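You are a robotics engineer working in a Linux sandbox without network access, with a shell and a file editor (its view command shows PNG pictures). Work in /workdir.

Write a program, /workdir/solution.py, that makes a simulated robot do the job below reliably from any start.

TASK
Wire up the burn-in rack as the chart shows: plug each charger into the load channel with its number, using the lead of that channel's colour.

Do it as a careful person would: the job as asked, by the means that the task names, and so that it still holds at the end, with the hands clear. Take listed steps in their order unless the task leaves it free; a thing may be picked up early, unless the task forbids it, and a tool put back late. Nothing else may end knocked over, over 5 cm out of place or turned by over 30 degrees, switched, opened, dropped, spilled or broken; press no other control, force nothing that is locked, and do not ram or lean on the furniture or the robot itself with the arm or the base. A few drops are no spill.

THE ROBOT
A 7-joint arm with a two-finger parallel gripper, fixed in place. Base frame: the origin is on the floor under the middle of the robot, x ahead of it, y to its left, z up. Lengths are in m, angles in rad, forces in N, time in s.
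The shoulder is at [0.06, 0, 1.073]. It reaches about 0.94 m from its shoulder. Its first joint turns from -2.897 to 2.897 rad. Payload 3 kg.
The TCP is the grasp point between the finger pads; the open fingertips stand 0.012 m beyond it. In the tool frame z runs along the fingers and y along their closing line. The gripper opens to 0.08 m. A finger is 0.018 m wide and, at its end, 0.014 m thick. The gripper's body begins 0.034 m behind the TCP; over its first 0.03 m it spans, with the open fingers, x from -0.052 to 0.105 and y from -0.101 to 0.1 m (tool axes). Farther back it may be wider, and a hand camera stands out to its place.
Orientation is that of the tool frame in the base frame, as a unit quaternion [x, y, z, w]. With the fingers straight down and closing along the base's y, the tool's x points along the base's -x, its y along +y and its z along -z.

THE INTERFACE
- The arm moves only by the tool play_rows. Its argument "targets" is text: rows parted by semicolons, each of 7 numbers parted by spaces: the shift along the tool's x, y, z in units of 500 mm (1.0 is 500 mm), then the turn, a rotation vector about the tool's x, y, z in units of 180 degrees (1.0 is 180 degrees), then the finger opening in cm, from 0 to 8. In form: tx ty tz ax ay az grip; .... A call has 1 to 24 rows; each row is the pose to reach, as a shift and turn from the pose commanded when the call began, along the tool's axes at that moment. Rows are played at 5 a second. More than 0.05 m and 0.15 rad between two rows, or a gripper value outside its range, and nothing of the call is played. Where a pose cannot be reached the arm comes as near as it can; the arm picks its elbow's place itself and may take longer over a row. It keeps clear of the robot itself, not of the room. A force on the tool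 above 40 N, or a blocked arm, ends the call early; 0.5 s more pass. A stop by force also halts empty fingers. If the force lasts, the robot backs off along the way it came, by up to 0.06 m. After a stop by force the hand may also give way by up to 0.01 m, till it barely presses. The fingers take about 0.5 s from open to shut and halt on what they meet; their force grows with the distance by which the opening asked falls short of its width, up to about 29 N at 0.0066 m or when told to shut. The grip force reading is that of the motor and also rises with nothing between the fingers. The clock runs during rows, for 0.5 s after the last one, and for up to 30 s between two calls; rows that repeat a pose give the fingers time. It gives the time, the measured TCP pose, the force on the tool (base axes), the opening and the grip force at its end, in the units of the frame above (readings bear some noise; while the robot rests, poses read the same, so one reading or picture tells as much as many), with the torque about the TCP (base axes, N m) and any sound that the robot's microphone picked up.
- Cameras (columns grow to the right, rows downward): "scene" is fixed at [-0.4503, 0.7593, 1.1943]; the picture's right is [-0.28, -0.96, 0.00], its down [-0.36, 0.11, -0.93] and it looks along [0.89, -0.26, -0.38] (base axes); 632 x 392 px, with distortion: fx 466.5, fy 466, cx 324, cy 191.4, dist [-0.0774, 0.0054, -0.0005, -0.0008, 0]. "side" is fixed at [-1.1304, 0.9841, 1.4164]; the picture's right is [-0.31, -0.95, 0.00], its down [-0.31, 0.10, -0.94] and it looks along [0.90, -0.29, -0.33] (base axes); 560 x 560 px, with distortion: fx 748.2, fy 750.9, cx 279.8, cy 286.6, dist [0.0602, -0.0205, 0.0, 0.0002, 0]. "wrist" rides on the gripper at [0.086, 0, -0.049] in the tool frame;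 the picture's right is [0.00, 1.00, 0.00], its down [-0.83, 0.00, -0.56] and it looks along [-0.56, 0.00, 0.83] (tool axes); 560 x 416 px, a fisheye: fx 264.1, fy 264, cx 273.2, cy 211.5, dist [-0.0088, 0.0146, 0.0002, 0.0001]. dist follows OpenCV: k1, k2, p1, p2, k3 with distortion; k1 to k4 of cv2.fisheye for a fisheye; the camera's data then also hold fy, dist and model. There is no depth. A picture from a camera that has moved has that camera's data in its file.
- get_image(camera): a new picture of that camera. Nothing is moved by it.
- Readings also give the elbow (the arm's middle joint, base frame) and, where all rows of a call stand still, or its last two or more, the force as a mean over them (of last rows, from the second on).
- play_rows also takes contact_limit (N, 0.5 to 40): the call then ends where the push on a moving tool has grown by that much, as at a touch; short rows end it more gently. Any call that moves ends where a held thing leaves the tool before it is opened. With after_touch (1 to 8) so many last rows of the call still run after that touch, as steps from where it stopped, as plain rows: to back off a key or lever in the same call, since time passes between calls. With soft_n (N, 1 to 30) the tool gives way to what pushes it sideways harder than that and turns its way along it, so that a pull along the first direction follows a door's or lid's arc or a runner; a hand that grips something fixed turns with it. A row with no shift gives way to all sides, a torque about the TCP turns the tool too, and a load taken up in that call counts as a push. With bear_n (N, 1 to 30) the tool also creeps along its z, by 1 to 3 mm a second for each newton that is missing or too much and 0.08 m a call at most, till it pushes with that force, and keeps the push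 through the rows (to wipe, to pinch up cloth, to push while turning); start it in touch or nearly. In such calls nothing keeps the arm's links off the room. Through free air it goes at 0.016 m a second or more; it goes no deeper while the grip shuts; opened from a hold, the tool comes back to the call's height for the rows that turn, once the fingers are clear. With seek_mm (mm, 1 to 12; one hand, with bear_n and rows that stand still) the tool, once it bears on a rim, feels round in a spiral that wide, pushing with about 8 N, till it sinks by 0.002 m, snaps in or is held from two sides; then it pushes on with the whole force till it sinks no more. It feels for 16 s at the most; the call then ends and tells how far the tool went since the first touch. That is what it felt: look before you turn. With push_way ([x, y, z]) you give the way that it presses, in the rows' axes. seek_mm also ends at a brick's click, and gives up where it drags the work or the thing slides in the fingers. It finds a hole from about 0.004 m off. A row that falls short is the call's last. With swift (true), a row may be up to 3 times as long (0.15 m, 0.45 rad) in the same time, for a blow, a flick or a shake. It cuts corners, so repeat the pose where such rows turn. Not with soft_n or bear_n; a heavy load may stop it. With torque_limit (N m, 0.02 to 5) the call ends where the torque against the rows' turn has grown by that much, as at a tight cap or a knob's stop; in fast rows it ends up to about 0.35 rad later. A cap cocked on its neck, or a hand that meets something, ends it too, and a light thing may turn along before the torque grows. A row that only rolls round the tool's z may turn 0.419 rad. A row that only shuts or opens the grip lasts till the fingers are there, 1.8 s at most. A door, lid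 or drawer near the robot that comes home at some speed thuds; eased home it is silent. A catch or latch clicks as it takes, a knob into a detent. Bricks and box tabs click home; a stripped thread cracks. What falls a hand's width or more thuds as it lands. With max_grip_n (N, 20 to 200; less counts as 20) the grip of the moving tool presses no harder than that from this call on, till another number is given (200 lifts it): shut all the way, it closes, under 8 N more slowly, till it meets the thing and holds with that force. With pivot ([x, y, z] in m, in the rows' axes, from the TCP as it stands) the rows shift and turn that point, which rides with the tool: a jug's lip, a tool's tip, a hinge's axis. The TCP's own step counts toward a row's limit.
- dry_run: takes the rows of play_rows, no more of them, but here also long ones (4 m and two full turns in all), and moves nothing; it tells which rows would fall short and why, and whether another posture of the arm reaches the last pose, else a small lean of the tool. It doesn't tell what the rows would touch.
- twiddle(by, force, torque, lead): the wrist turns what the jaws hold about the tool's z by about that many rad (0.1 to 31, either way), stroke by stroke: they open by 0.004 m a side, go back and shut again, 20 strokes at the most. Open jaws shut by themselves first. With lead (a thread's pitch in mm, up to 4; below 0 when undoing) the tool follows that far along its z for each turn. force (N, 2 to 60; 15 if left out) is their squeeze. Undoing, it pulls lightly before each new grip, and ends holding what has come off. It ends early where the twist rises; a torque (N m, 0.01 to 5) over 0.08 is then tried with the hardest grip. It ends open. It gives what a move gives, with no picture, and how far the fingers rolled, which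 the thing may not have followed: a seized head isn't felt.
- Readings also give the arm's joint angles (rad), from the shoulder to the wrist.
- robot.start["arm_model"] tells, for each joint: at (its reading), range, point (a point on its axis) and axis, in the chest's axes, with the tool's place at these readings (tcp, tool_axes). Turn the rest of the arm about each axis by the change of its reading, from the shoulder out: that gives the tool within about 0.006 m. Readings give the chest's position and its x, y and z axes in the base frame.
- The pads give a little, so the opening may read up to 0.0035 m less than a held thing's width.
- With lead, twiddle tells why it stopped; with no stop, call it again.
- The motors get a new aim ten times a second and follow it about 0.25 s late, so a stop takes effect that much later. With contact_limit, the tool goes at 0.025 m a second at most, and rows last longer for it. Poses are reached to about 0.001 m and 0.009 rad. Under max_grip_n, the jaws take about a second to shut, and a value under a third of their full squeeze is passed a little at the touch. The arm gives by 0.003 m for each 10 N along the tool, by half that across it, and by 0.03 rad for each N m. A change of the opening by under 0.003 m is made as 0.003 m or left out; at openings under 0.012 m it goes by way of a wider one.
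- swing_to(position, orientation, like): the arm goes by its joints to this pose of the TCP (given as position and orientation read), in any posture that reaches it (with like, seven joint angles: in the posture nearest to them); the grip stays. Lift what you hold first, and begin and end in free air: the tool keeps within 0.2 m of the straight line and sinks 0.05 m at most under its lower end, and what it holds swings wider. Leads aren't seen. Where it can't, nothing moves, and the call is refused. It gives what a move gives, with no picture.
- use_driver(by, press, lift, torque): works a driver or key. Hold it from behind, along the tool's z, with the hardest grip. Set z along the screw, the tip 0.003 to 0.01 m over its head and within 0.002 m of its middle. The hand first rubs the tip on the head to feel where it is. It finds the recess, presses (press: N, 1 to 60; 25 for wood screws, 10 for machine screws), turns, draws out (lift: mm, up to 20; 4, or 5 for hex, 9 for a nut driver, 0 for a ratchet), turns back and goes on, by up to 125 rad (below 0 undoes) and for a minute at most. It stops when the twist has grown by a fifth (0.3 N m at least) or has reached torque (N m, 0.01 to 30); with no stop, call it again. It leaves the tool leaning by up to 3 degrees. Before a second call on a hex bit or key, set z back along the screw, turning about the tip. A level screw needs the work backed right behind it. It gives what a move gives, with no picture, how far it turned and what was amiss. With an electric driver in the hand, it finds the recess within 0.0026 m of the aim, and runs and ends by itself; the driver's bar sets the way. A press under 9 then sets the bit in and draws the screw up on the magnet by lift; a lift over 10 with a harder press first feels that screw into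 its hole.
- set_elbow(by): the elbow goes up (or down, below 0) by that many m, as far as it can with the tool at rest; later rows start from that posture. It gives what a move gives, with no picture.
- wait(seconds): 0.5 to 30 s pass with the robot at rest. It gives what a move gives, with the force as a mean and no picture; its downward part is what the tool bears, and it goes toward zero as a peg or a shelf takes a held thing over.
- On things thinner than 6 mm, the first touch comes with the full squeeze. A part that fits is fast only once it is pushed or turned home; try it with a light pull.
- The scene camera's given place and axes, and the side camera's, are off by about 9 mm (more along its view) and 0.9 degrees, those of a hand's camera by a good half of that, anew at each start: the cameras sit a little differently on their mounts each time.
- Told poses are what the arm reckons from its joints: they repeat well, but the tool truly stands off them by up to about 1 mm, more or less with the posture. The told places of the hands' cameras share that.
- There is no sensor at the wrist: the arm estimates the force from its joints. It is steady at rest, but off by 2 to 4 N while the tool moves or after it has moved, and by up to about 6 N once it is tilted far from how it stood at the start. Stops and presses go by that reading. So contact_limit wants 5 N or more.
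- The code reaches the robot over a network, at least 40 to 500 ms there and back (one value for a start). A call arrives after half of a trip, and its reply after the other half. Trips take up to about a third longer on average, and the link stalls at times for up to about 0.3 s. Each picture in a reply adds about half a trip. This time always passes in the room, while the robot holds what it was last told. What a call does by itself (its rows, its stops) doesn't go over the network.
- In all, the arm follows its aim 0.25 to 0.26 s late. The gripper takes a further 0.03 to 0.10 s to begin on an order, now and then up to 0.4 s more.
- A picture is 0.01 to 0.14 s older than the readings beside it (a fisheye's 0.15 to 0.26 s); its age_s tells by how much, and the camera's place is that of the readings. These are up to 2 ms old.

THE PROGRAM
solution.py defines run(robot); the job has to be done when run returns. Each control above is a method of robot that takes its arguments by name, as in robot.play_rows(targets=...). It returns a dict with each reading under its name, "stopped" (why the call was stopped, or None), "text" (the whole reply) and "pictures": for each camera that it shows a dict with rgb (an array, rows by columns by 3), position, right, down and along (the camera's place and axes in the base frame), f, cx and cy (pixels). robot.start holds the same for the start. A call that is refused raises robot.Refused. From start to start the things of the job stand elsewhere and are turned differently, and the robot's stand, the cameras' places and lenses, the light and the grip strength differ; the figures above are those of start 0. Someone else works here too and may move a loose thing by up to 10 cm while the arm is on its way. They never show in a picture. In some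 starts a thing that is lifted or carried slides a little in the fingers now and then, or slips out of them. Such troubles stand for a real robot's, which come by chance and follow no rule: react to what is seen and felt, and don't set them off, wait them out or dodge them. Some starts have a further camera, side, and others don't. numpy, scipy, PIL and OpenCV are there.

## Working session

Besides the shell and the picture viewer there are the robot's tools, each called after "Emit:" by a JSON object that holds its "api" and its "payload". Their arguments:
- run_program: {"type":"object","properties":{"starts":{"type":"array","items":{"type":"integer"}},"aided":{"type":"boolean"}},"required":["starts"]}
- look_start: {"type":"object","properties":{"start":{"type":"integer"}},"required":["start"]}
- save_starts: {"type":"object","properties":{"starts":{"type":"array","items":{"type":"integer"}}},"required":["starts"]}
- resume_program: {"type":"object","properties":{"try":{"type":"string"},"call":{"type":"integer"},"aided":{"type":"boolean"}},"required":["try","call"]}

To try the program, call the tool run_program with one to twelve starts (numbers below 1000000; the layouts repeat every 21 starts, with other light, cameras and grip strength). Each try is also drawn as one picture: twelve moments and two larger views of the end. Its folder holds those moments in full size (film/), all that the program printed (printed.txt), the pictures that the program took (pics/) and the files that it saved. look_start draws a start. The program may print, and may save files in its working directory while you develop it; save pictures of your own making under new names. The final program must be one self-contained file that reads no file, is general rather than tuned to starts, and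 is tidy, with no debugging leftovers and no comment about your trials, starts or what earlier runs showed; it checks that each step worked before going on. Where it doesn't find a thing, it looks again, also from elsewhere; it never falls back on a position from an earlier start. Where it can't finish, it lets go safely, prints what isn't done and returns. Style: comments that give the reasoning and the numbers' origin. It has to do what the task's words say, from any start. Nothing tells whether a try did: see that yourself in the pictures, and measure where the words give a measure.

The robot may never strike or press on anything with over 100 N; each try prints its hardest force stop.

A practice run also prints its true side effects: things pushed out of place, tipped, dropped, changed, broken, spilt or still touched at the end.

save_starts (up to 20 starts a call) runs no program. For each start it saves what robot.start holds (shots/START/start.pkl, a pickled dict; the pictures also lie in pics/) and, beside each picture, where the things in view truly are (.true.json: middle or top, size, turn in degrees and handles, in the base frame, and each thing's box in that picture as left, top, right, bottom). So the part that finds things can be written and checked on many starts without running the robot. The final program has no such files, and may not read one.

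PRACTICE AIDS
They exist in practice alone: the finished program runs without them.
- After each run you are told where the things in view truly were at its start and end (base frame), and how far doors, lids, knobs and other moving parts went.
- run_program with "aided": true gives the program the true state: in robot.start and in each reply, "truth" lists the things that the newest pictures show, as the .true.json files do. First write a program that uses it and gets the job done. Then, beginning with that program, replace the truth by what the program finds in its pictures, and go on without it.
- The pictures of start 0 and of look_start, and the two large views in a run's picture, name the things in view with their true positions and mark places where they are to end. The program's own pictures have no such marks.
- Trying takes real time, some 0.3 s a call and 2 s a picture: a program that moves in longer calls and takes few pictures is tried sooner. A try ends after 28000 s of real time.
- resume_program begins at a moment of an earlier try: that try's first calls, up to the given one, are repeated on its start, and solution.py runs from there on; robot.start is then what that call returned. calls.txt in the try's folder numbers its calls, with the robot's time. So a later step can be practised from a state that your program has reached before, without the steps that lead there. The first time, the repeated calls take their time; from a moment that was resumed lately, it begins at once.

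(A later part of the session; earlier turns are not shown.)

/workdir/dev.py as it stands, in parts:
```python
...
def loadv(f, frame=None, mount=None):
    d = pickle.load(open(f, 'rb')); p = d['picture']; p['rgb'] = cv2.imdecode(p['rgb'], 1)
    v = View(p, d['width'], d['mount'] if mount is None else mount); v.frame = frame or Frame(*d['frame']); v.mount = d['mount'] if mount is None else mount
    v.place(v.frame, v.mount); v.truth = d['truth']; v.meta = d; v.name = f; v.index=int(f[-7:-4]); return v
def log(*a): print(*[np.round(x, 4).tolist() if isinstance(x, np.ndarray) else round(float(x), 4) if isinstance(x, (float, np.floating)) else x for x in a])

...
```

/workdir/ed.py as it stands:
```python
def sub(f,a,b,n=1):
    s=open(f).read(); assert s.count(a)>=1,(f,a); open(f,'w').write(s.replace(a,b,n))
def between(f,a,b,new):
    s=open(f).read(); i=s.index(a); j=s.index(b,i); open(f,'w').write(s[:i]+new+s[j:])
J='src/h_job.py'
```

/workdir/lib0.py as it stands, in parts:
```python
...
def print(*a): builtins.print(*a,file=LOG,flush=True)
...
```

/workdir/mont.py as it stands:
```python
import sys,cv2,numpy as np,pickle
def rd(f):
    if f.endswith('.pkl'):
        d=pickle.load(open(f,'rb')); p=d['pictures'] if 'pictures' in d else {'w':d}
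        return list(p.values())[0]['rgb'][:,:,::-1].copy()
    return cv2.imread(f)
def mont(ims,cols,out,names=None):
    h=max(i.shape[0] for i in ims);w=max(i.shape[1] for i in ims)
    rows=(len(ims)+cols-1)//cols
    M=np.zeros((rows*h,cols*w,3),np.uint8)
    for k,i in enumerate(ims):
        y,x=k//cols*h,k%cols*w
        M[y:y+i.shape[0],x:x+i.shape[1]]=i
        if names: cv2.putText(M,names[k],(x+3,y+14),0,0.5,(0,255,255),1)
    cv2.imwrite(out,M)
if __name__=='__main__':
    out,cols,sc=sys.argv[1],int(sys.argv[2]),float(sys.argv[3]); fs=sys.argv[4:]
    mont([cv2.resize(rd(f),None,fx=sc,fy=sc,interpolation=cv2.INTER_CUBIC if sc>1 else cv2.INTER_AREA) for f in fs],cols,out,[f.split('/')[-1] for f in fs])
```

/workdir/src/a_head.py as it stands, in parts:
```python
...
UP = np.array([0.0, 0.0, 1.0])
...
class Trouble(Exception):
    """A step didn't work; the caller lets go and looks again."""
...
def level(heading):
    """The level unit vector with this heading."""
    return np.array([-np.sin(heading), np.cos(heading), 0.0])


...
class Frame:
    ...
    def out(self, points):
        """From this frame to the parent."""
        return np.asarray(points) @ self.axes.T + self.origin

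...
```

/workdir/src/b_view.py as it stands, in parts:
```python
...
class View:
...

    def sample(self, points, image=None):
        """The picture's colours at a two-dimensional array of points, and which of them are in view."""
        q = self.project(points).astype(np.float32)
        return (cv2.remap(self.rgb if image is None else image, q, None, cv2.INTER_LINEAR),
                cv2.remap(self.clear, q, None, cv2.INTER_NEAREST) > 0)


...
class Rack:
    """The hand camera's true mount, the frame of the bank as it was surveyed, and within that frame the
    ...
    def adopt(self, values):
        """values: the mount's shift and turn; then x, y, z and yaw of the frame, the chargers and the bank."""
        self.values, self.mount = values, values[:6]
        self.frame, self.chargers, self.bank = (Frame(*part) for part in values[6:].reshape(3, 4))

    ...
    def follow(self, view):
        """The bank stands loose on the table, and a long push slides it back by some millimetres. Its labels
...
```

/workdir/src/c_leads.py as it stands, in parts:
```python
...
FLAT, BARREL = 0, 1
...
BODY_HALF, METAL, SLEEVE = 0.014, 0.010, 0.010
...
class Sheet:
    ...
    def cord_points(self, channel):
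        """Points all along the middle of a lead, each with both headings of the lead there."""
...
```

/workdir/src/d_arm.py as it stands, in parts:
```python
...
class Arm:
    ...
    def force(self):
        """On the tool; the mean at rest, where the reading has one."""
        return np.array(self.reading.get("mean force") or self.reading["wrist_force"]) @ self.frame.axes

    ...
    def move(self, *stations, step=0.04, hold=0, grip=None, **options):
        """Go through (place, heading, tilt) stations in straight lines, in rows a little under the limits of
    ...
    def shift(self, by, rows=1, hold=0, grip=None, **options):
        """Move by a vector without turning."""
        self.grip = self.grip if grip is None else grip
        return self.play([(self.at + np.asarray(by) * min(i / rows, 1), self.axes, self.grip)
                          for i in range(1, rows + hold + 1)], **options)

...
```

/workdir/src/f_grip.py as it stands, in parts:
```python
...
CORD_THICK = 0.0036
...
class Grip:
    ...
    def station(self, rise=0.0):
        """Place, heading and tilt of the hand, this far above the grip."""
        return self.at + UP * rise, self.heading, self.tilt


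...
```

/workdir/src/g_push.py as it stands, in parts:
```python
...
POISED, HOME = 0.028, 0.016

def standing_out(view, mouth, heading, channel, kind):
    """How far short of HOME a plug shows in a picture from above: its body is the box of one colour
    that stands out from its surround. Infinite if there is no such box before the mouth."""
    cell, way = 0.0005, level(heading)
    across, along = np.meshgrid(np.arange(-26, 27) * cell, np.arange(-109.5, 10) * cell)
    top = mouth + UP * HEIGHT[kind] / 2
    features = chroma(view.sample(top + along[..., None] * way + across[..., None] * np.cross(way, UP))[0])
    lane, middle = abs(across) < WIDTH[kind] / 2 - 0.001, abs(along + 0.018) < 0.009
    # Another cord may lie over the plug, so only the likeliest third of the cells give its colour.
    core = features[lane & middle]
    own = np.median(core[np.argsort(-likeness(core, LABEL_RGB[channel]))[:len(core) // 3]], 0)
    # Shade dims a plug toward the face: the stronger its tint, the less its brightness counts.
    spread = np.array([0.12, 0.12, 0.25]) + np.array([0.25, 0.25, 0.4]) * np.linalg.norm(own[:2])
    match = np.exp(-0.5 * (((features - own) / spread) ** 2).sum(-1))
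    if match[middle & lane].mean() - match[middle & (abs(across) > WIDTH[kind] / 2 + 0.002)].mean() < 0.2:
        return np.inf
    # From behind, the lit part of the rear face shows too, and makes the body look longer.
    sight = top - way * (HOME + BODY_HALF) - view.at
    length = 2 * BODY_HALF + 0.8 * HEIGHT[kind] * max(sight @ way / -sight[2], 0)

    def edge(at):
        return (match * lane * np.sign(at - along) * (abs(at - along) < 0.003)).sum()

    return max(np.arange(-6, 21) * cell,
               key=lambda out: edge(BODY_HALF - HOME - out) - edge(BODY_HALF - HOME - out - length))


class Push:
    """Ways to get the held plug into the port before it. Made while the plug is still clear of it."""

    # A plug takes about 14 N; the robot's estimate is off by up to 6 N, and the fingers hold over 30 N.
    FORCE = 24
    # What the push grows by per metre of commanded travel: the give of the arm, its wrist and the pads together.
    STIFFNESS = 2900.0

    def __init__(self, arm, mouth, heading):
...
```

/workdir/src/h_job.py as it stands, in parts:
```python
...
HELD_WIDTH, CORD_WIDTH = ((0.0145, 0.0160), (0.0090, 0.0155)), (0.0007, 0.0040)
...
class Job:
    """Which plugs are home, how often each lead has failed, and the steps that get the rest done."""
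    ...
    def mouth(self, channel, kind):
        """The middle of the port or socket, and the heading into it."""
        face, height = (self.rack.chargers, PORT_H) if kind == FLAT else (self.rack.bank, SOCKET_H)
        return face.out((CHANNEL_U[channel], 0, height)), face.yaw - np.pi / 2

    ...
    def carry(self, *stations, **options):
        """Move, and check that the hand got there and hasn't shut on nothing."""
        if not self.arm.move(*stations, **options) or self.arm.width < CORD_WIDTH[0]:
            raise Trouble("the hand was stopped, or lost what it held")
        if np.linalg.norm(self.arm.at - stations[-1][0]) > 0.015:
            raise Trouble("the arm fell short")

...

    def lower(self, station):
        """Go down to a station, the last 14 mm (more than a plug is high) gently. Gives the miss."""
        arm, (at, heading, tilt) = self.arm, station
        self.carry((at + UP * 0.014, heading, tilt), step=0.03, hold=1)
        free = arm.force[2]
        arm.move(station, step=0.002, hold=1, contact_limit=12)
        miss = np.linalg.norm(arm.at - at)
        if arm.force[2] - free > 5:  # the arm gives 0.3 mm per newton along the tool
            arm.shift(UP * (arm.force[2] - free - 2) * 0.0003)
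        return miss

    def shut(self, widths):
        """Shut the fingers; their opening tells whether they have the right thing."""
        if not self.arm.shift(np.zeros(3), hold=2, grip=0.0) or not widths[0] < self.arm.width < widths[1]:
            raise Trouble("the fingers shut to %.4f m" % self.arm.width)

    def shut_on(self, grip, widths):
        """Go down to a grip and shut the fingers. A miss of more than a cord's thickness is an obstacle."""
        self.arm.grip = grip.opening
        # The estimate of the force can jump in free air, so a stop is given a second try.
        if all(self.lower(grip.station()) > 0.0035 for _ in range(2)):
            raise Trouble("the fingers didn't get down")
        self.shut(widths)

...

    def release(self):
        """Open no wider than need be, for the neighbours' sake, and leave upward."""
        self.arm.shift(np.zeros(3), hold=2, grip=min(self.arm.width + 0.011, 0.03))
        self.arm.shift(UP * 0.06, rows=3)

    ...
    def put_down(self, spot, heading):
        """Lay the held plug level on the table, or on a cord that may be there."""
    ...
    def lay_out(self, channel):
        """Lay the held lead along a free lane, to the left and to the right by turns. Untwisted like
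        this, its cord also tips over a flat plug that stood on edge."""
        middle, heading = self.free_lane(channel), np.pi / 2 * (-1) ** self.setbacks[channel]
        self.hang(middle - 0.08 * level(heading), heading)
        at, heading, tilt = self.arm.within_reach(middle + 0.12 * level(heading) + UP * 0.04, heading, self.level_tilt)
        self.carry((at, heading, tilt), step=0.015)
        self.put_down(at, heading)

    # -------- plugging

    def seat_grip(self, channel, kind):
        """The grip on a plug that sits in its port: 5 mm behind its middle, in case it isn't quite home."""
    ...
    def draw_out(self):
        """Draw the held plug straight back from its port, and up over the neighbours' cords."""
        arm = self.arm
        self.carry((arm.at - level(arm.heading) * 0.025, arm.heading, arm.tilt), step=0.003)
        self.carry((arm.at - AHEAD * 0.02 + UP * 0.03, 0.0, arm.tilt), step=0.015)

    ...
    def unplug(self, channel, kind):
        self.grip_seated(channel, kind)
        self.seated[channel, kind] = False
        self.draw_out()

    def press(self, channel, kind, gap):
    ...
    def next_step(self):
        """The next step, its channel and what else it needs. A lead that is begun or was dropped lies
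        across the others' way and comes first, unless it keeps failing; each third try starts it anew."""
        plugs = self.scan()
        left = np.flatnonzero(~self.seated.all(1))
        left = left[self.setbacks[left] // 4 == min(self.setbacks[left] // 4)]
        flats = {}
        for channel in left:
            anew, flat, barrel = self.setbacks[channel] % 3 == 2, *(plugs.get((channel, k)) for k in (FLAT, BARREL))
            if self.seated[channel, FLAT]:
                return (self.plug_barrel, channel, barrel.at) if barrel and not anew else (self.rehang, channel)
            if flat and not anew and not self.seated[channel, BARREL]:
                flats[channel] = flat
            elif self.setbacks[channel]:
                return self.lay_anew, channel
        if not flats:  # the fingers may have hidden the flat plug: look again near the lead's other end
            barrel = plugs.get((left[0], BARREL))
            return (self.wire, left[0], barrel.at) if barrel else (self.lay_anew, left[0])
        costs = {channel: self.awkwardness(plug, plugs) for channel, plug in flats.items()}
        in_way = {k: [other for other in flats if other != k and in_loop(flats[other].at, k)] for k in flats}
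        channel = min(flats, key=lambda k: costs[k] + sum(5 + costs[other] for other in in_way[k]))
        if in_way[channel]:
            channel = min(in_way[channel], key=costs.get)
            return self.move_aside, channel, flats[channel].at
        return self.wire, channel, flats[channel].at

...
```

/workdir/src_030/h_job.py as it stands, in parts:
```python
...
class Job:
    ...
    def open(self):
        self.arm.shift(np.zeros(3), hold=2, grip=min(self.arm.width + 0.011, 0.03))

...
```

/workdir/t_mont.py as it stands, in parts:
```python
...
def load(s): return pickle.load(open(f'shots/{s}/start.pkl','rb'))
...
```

```bash
cd /workdir; cp -r src src_032; cat > /tmp/e.py <<'E'
exec(open('/workdir/ed.py').read())
sub(J,'''        self.carry((at, heading, tilt), step=0.015)
        self.put_down(at, heading)
''','''        self.carry((at, heading, tilt), step=0.015)
        if self.arm.width < HELD_WIDTH[BARREL][0]:  # a cord that is pressed lower arches up and hooks on a pad
            self.release(0.03)
        else:
            self.put_down(at, heading)
''')
sub(J,'middle + 0.12 * level(heading) + UP * 0.04','middle + 0.12 * level(heading) + UP * 0.06')
sub(J,'''    def release(self):''','''    def release(self, room=0.011):''')
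sub(J,'min(self.arm.width + 0.011, 0.03)','min(self.arm.width + room, 0.03)')
between(J,'    def lower(self, station):','    def shut(self','''    def lower(self, station):
        """Go down to a station, the last 14 mm (more than a plug is high) gently. False at an obstacle that is
        thicker than a cord. The estimate of the force can jump in free air, so a stop gets a second try."""
        arm, (at, heading, tilt) = self.arm, station
        for _ in range(2):
            self.carry((at + UP * 0.014, heading, tilt), step=0.03, hold=1)
            free = arm.force[2]
            arm.move(station, step=0.002, hold=1, contact_limit=12)
            arrived = np.linalg.norm(arm.at - at) < CORD_THICK
            if arm.force[2] - free > 5:  # the arm gives 0.3 mm per newton along the tool
                arm.shift(UP * (arm.force[2] - free - 2) * 0.0003)
            if arrived:
                break
        return arrived

''')
between(J,'        """Go down to a grip and shut the fingers.','        self.shut(widths)','''        """Go down to a grip and shut the fingers."""
        self.arm.grip = grip.opening
        if not self.lower(grip.station()):
            raise Trouble("the fingers didn't get down")
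''')
between(J,'        if not flats:  # the fingers','        costs = {channel: self.awk','''        if not flats:  # the fingers may have hidden the flat plug: look again near the rest of its lead
            points = [at for sheet in self.sheets for at, _ in sheet.cord_points(left[0])]
            return (self.wire, left[0], np.median(points, 0)) if points else (self.lay_anew, left[0])
''')
sub(J,'''        self.seated[channel, kind] = False
        self.draw_out()
''','''        self.seated[channel, kind], heard = False, len(self.arm.sounds)
        self.draw_out()
        del self.arm.sounds[heard:heard + 1]  # this pop calls for no inspection
''')
sub('src/b_view.py','''    def sample(self, points, image=None):''','''    def sample(self, points):''')
sub('src/b_view.py','''cv2.remap(self.rgb if image is None else image, q, None, cv2.INTER_LINEAR),''','''cv2.remap(self.rgb, q, None, cv2.INTER_LINEAR, borderMode=cv2.BORDER_REPLICATE),''')
E
python3 /tmp/e.py; grep -n "\.sample(" src/*.py | cut -c1-160; cat t46.py; cat t44.py
```

```text
src/b_view.py:97:    rgb, seen = view.place(BASE, np.zeros(6)).sample(plane(ticks, ticks, TABLE_Z + BANK_TOP))
src/b_view.py:213:        image, seen = view.sample(grid)
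src/b_view.py:232:            image, seen = view.sample(grid)
src/c_leads.py:68:        rgb, seen = view.sample(grid)
src/g_push.py:13:    features = chroma(view.sample(top + along[..., None] * way + across[..., None] * np.cross(way, UP))[0])
import re,glob,sys
out=[]; seen=set()
for d in sorted(sum([glob.glob(a) for a in sys.argv[1:]],[])):
    L=open(d+'/log.txt').read().split('\n')
    for i,l in enumerate(L):
        m=re.search(r'look w(\d+)',l)
        if m: w=int(m.group(1))
        m=re.search(r'> gap S (\d) 1',l)
        if m:
            g=float(L[i+1].split()[-1]); key=(d,m.group(1))
            if 0.0011<g<1 and key not in seen: seen.add(key); out+= [d,'%d:%s'%(w,m.group(1))]; print(d[-11:],w,m.group(1),g,file=sys.stderr,end='; ')
print(*out)
exec(open('dev.py').read())
ims=[]
for a in sys.argv[1:]:
    if a.startswith('runs'): d=a; continue
    i,k=map(int,a.split(':')); v=loadv(f'{d}/w{i:03d}.pkl'); m=v.meta
    r=Rack(v.frame); r.adopt(np.array([*m['mount'],*m['frame'],*m['chargers'][:4],0,0,0,np.pi/2])); r.follow(v)
    G=plane(np.arange(-0.035,0.035,0.0002)+CHANNEL_U[k],np.arange(0.025,-0.06,-0.0002),0)
    im=v.sample(r.bank.out(G+UP*(SOCKET_H+0.0055)))[0][:,:,::-1]; im=np.uint8(255*(im/255.)**0.6).copy()
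    for n in (-0.001,-0.029): y=int((0.025-n)/0.0002); im[y,:120]=im[y,-120:]=(255,0,255)
    cv2.putText(im,d[-11:]+' '+a,(3,15),0,.5,(0,255,255),1); ims.append(im)
mont(ims,min(5,len(ims)),'v/a.png')
```

```bash
cd /workdir; cat > t47.py <<'E'
exec(open('dev.py').read())
from multiprocessing import Pool
def work(d):
    L=open(d+'/log.txt').read().split('\n'); out=[]; r=None; last=None
    for i,l in enumerate(L):
        m=re.search(r'look w(\d+)',l)
        if m: w=int(m.group(1))
        m=re.search(r'> gap S (\d) (\d)',l)
        if m:
            g=float(L[i+1].split()[-1]); c,k=int(m.group(1)),int(m.group(2))
            if w!=last:
                v=loadv(f'{d}/w{w:03d}.pkl'); mm=v.meta; last=w
                if r is None: r=Rack(v.frame); r.adopt(np.array([*mm['mount'],*mm['frame'],*mm['chargers'][:4],0,0,0,np.pi/2]))
                r.follow(v)
            j=Job(None,r); out.append((d,w,c,k,*j.mouth(c,k),g))
    return out
cv2.setNumThreads(1)
with Pool(os.cpu_count()) as p: R=sum(p.map(work,sorted(glob.glob('runs/03[02]_*'))),[])
pickle.dump(R,open('gaps.pkl','wb')); print(len(R))
E
nproc; time OMP_NUM_THREADS=1 python3 t47.py
```

```text
2
1541
real	0m43.408s
user	0m59.272s
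sys	0m1.377s
```

```bash
cd /workdir; cat > t48.py <<'E'
exec(open('dev.py').read())
R=pickle.load(open('gaps.pkl','rb'))
src=open('src/g_push.py').read(); f=src[src.index('def standing_out'):src.index('class Push')]
a='''        return (match * lane * np.sign(at - along) * (abs(at - along) < 0.003)).sum()'''
assert a in f
f2=f.replace('def standing_out','def so2').replace('def edge(at)','def edge(at,lane=lane)').replace('edge(BODY_HALF - HOME - out - length)','edge(BODY_HALF - HOME - out - length, lane & (abs(across) > 0.0032))*2')
f3=f.replace('def standing_out','def so3').replace('def edge(at)','def edge(at,lane=lane)').replace('edge(BODY_HALF - HOME - out - length)','edge(BODY_HALF - HOME - out - length, lane & (abs(across) > 0.0032))')
exec(f2); exec(f3)
last=None; out=[]
for d,w,c,k,m,h,g in R:
    if (d,w)!=last: v=loadv(f'{d}/w{w:03d}.pkl'); last=d,w
    out.append((d,w,c,k,g,*[fn(v,m,h,c,k) for fn in (standing_out,so2,so3)]))
A=np.array([o[4:] for o in out]); K=np.array([o[3] for o in out])
for k in (0,1):
    print(k,[( (A[K==k,i]>0.0004).sum(), (A[K==k,i]>0.0008).sum(), np.isinf(A[K==k,i]).sum()) for i in range(4)])
for o in out:
    if np.isfinite(o[5]) and max(o[4:])>0.0004 and np.ptp(o[4:])>0.0007: print(o[0][-11:],'%d:%d'%o[1:3],o[3],np.round(np.array(o[4:])*1000,1))
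E
python3 t48.py
```

```text
0 [(np.int64(51), np.int64(49), np.int64(46)), (np.int64(51), np.int64(49), np.int64(46)), (np.int64(52), np.int64(48), np.int64(46)), (np.int64(55), np.int64(49), np.int64(46))]
1 [(np.int64(142), np.int64(128), np.int64(92)), (np.int64(126), np.int64(113), np.int64(92)), (np.int64(129), np.int64(111), np.int64(92)), (np.int64(144), np.int64(111), np.int64(92))]
030_start65 77:3 1 [1.  1.  0.5 2. ]
030_start65 116:3 1 [7.5 7.5 6.  6. ]
030_start66 193:7 1 [ 9.5  9.5 -3.  -3. ]
030_start69 44:3 1 [ 9.  -0.5 -0.5 -0.5]
030_start69 46:3 1 [ 8.5 -0.5 -0.5 -0.5]
030_start69 90:7 1 [0.5 0.5 1.5 0.5]
030_start69 119:5 0 [ 4.5  4.5 -3.   0.5]
030_start71 109:4 1 [6.5 6.5 5.  5. ]
030_start72 118:5 1 [ 8.5  8.5 -1.  -1. ]
32_start100 126:0 1 [ 2.  -1.5 -1.5 -1.5]
32_start100 126:1 1 [ 2.  -1.5 -1.5 -1.5]
032_start96 213:7 1 [ 1.  -0.5 -0.5  0. ]
032_start96 230:0 1 [3.5 0.  0.5 0. ]
032_start96 230:1 1 [ 3.  -0.5 -0.5 -0.5]
032_start96 373:7 1 [1.5 0.  0.  0. ]
032_start98 64:2 1 [ 6. -2. -2. -2.]
032_start98 115:3 1 [ 5.5 -1.  -1.  -1. ]
032_start98 117:3 1 [ 6.  -1.5 -1.5 -1.5]
032_start98 120:3 1 [ 8.  -1.  -2.5 -2.5]
032_start98 136:1 1 [5.5 4.  4.  4. ]
032_start98 137:3 1 [ 8. -1. -1. -1.]
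032_start98 138:5 0 [-1.5 -1.5 -1.5 10. ]
032_start98 145:3 1 [ 6.5 -1.  -1.  -1. ]
032_start98 159:3 1 [ 8. -1. -1. -1.]
```

```bash
cd /workdir; python3 t44.py runs/030_start66 193:7 runs/030_start72 118:5 runs/030_start69 90:7 runs/030_start65 77:3 runs/032_start98 136:1
```

```text
(no output)
```

View /workdir/v/a.png

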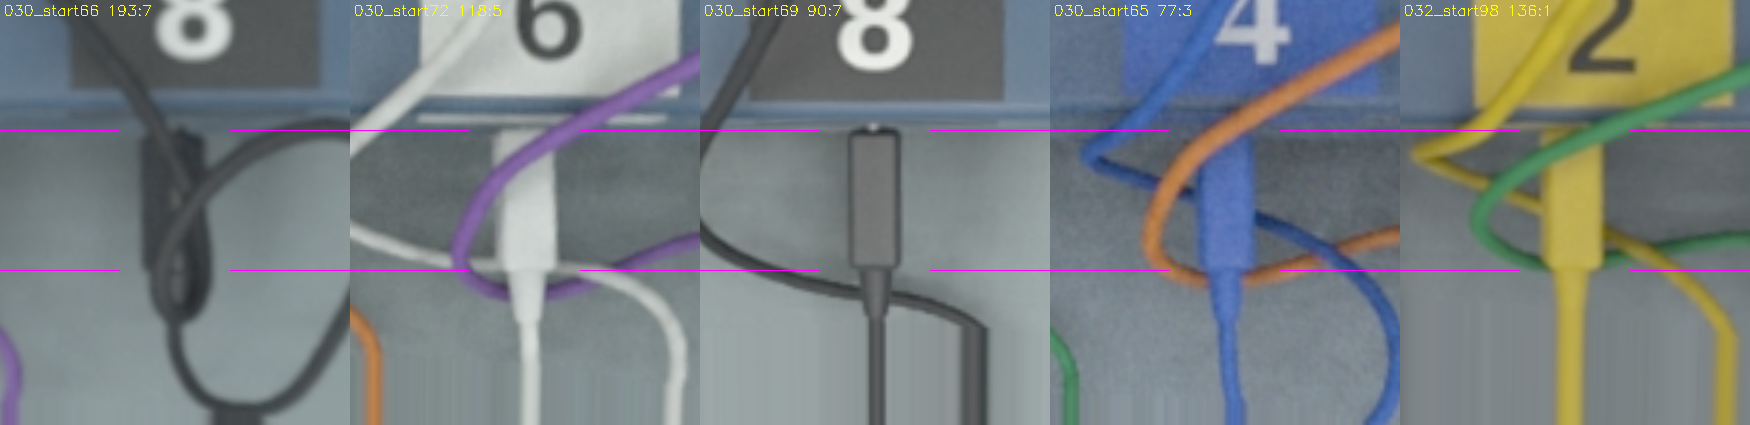

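```bash
cd /workdir; cat > /tmp/e.py <<'E'
exec(open('/workdir/ed.py').read())
between('src/g_push.py','    def edge(at):','class Push','''    # The sleeve is 6 mm wide, so the rear edge shows beside it alone; those narrow strips count double.
    shoulders = 2 * (lane & (abs(across) > 0.0032))

    def edge(at, strips):
        return (match * strips * np.sign(at - along) * (abs(at - along) < 0.003)).sum()

    return max(np.arange(-6, 21) * cell,
               key=lambda out: edge(BODY_HALF - HOME - out, lane) - edge(BODY_HALF - HOME - out - length, shoulders))


''')
E
python3 /tmp/e.py; ./build.sh final; python3 lint.py; ./build.sh; cat fin3.py
```

```text
1570 solution.py
unused run 1558
unused numpy 18
no docstring: ['box_corners', 'disc', 'run', 'quad', 'posed', 'fills', 'misses', 'at', 'axes', 'tilt', 'width', 'note', 'edge', 'sheet_from', 'gap', 'unplug', 'at', 'misses', 'spread', 'grips_on', 'grips_on']
tight 90 class 
tight 180 def 
1656 solution.py
# fin3.py dirs... : the closing close-ups, rectified
exec(open('dev.py').read())
def closing(d):
    L=open(d+'/log.txt').read().split('\n'); I=[i for i,l in enumerate(L) if '> inspect' in l]
    if not I: return None,None
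    w=[int(m.group(1)) for x in L[I[-1]:] for m in [re.search(r'look w(\d+)',x)] if m][:4]
    V=[loadv(f'{d}/w{k:03d}.pkl') for k in w]; m=V[0].meta
    r=Rack(V[0].frame); r.adopt(np.array([*m['mount'],*m['frame'],*m['chargers'][:4],0,0,0,np.pi/2])); [r.follow(v) for v in V[:3]]
    return V,r
if __name__=='__main__' and len(sys.argv)>1 and sys.argv[0]=='fin3.py':
  ims=[]
  for d in sys.argv[1:]:
    V,r=closing(d); rows=[]
    if not V: continue
    for kind in (0,1):
        row=[]
        for k in range(8):
            v=V[k//2]
            G=plane(np.arange(-0.016,0.016,0.0004)+CHANNEL_U[k],np.arange(0.008,-0.046,-0.0004),0)
            g=(r.chargers.out(G+UP*(PORT_H+0.0045)),r.bank.out(G+UP*(SOCKET_H+0.0055)))[kind]
            im,seen=v.sample(g); im=im[:,:,::-1].copy(); im[~seen]//=3
            for n in (-0.001,-0.029): y=int((0.008-n)/0.0004); im[y,:12]=im[y,-12:]=(255,0,255)
            row.append(im)
        rows.append(np.hstack(row))
    im=np.vstack(rows); cv2.putText(im,d[-8:],(2,12),0,.45,(0,255,255),1); ims.append(im)
  mont(ims,2,'v/a.png')
```

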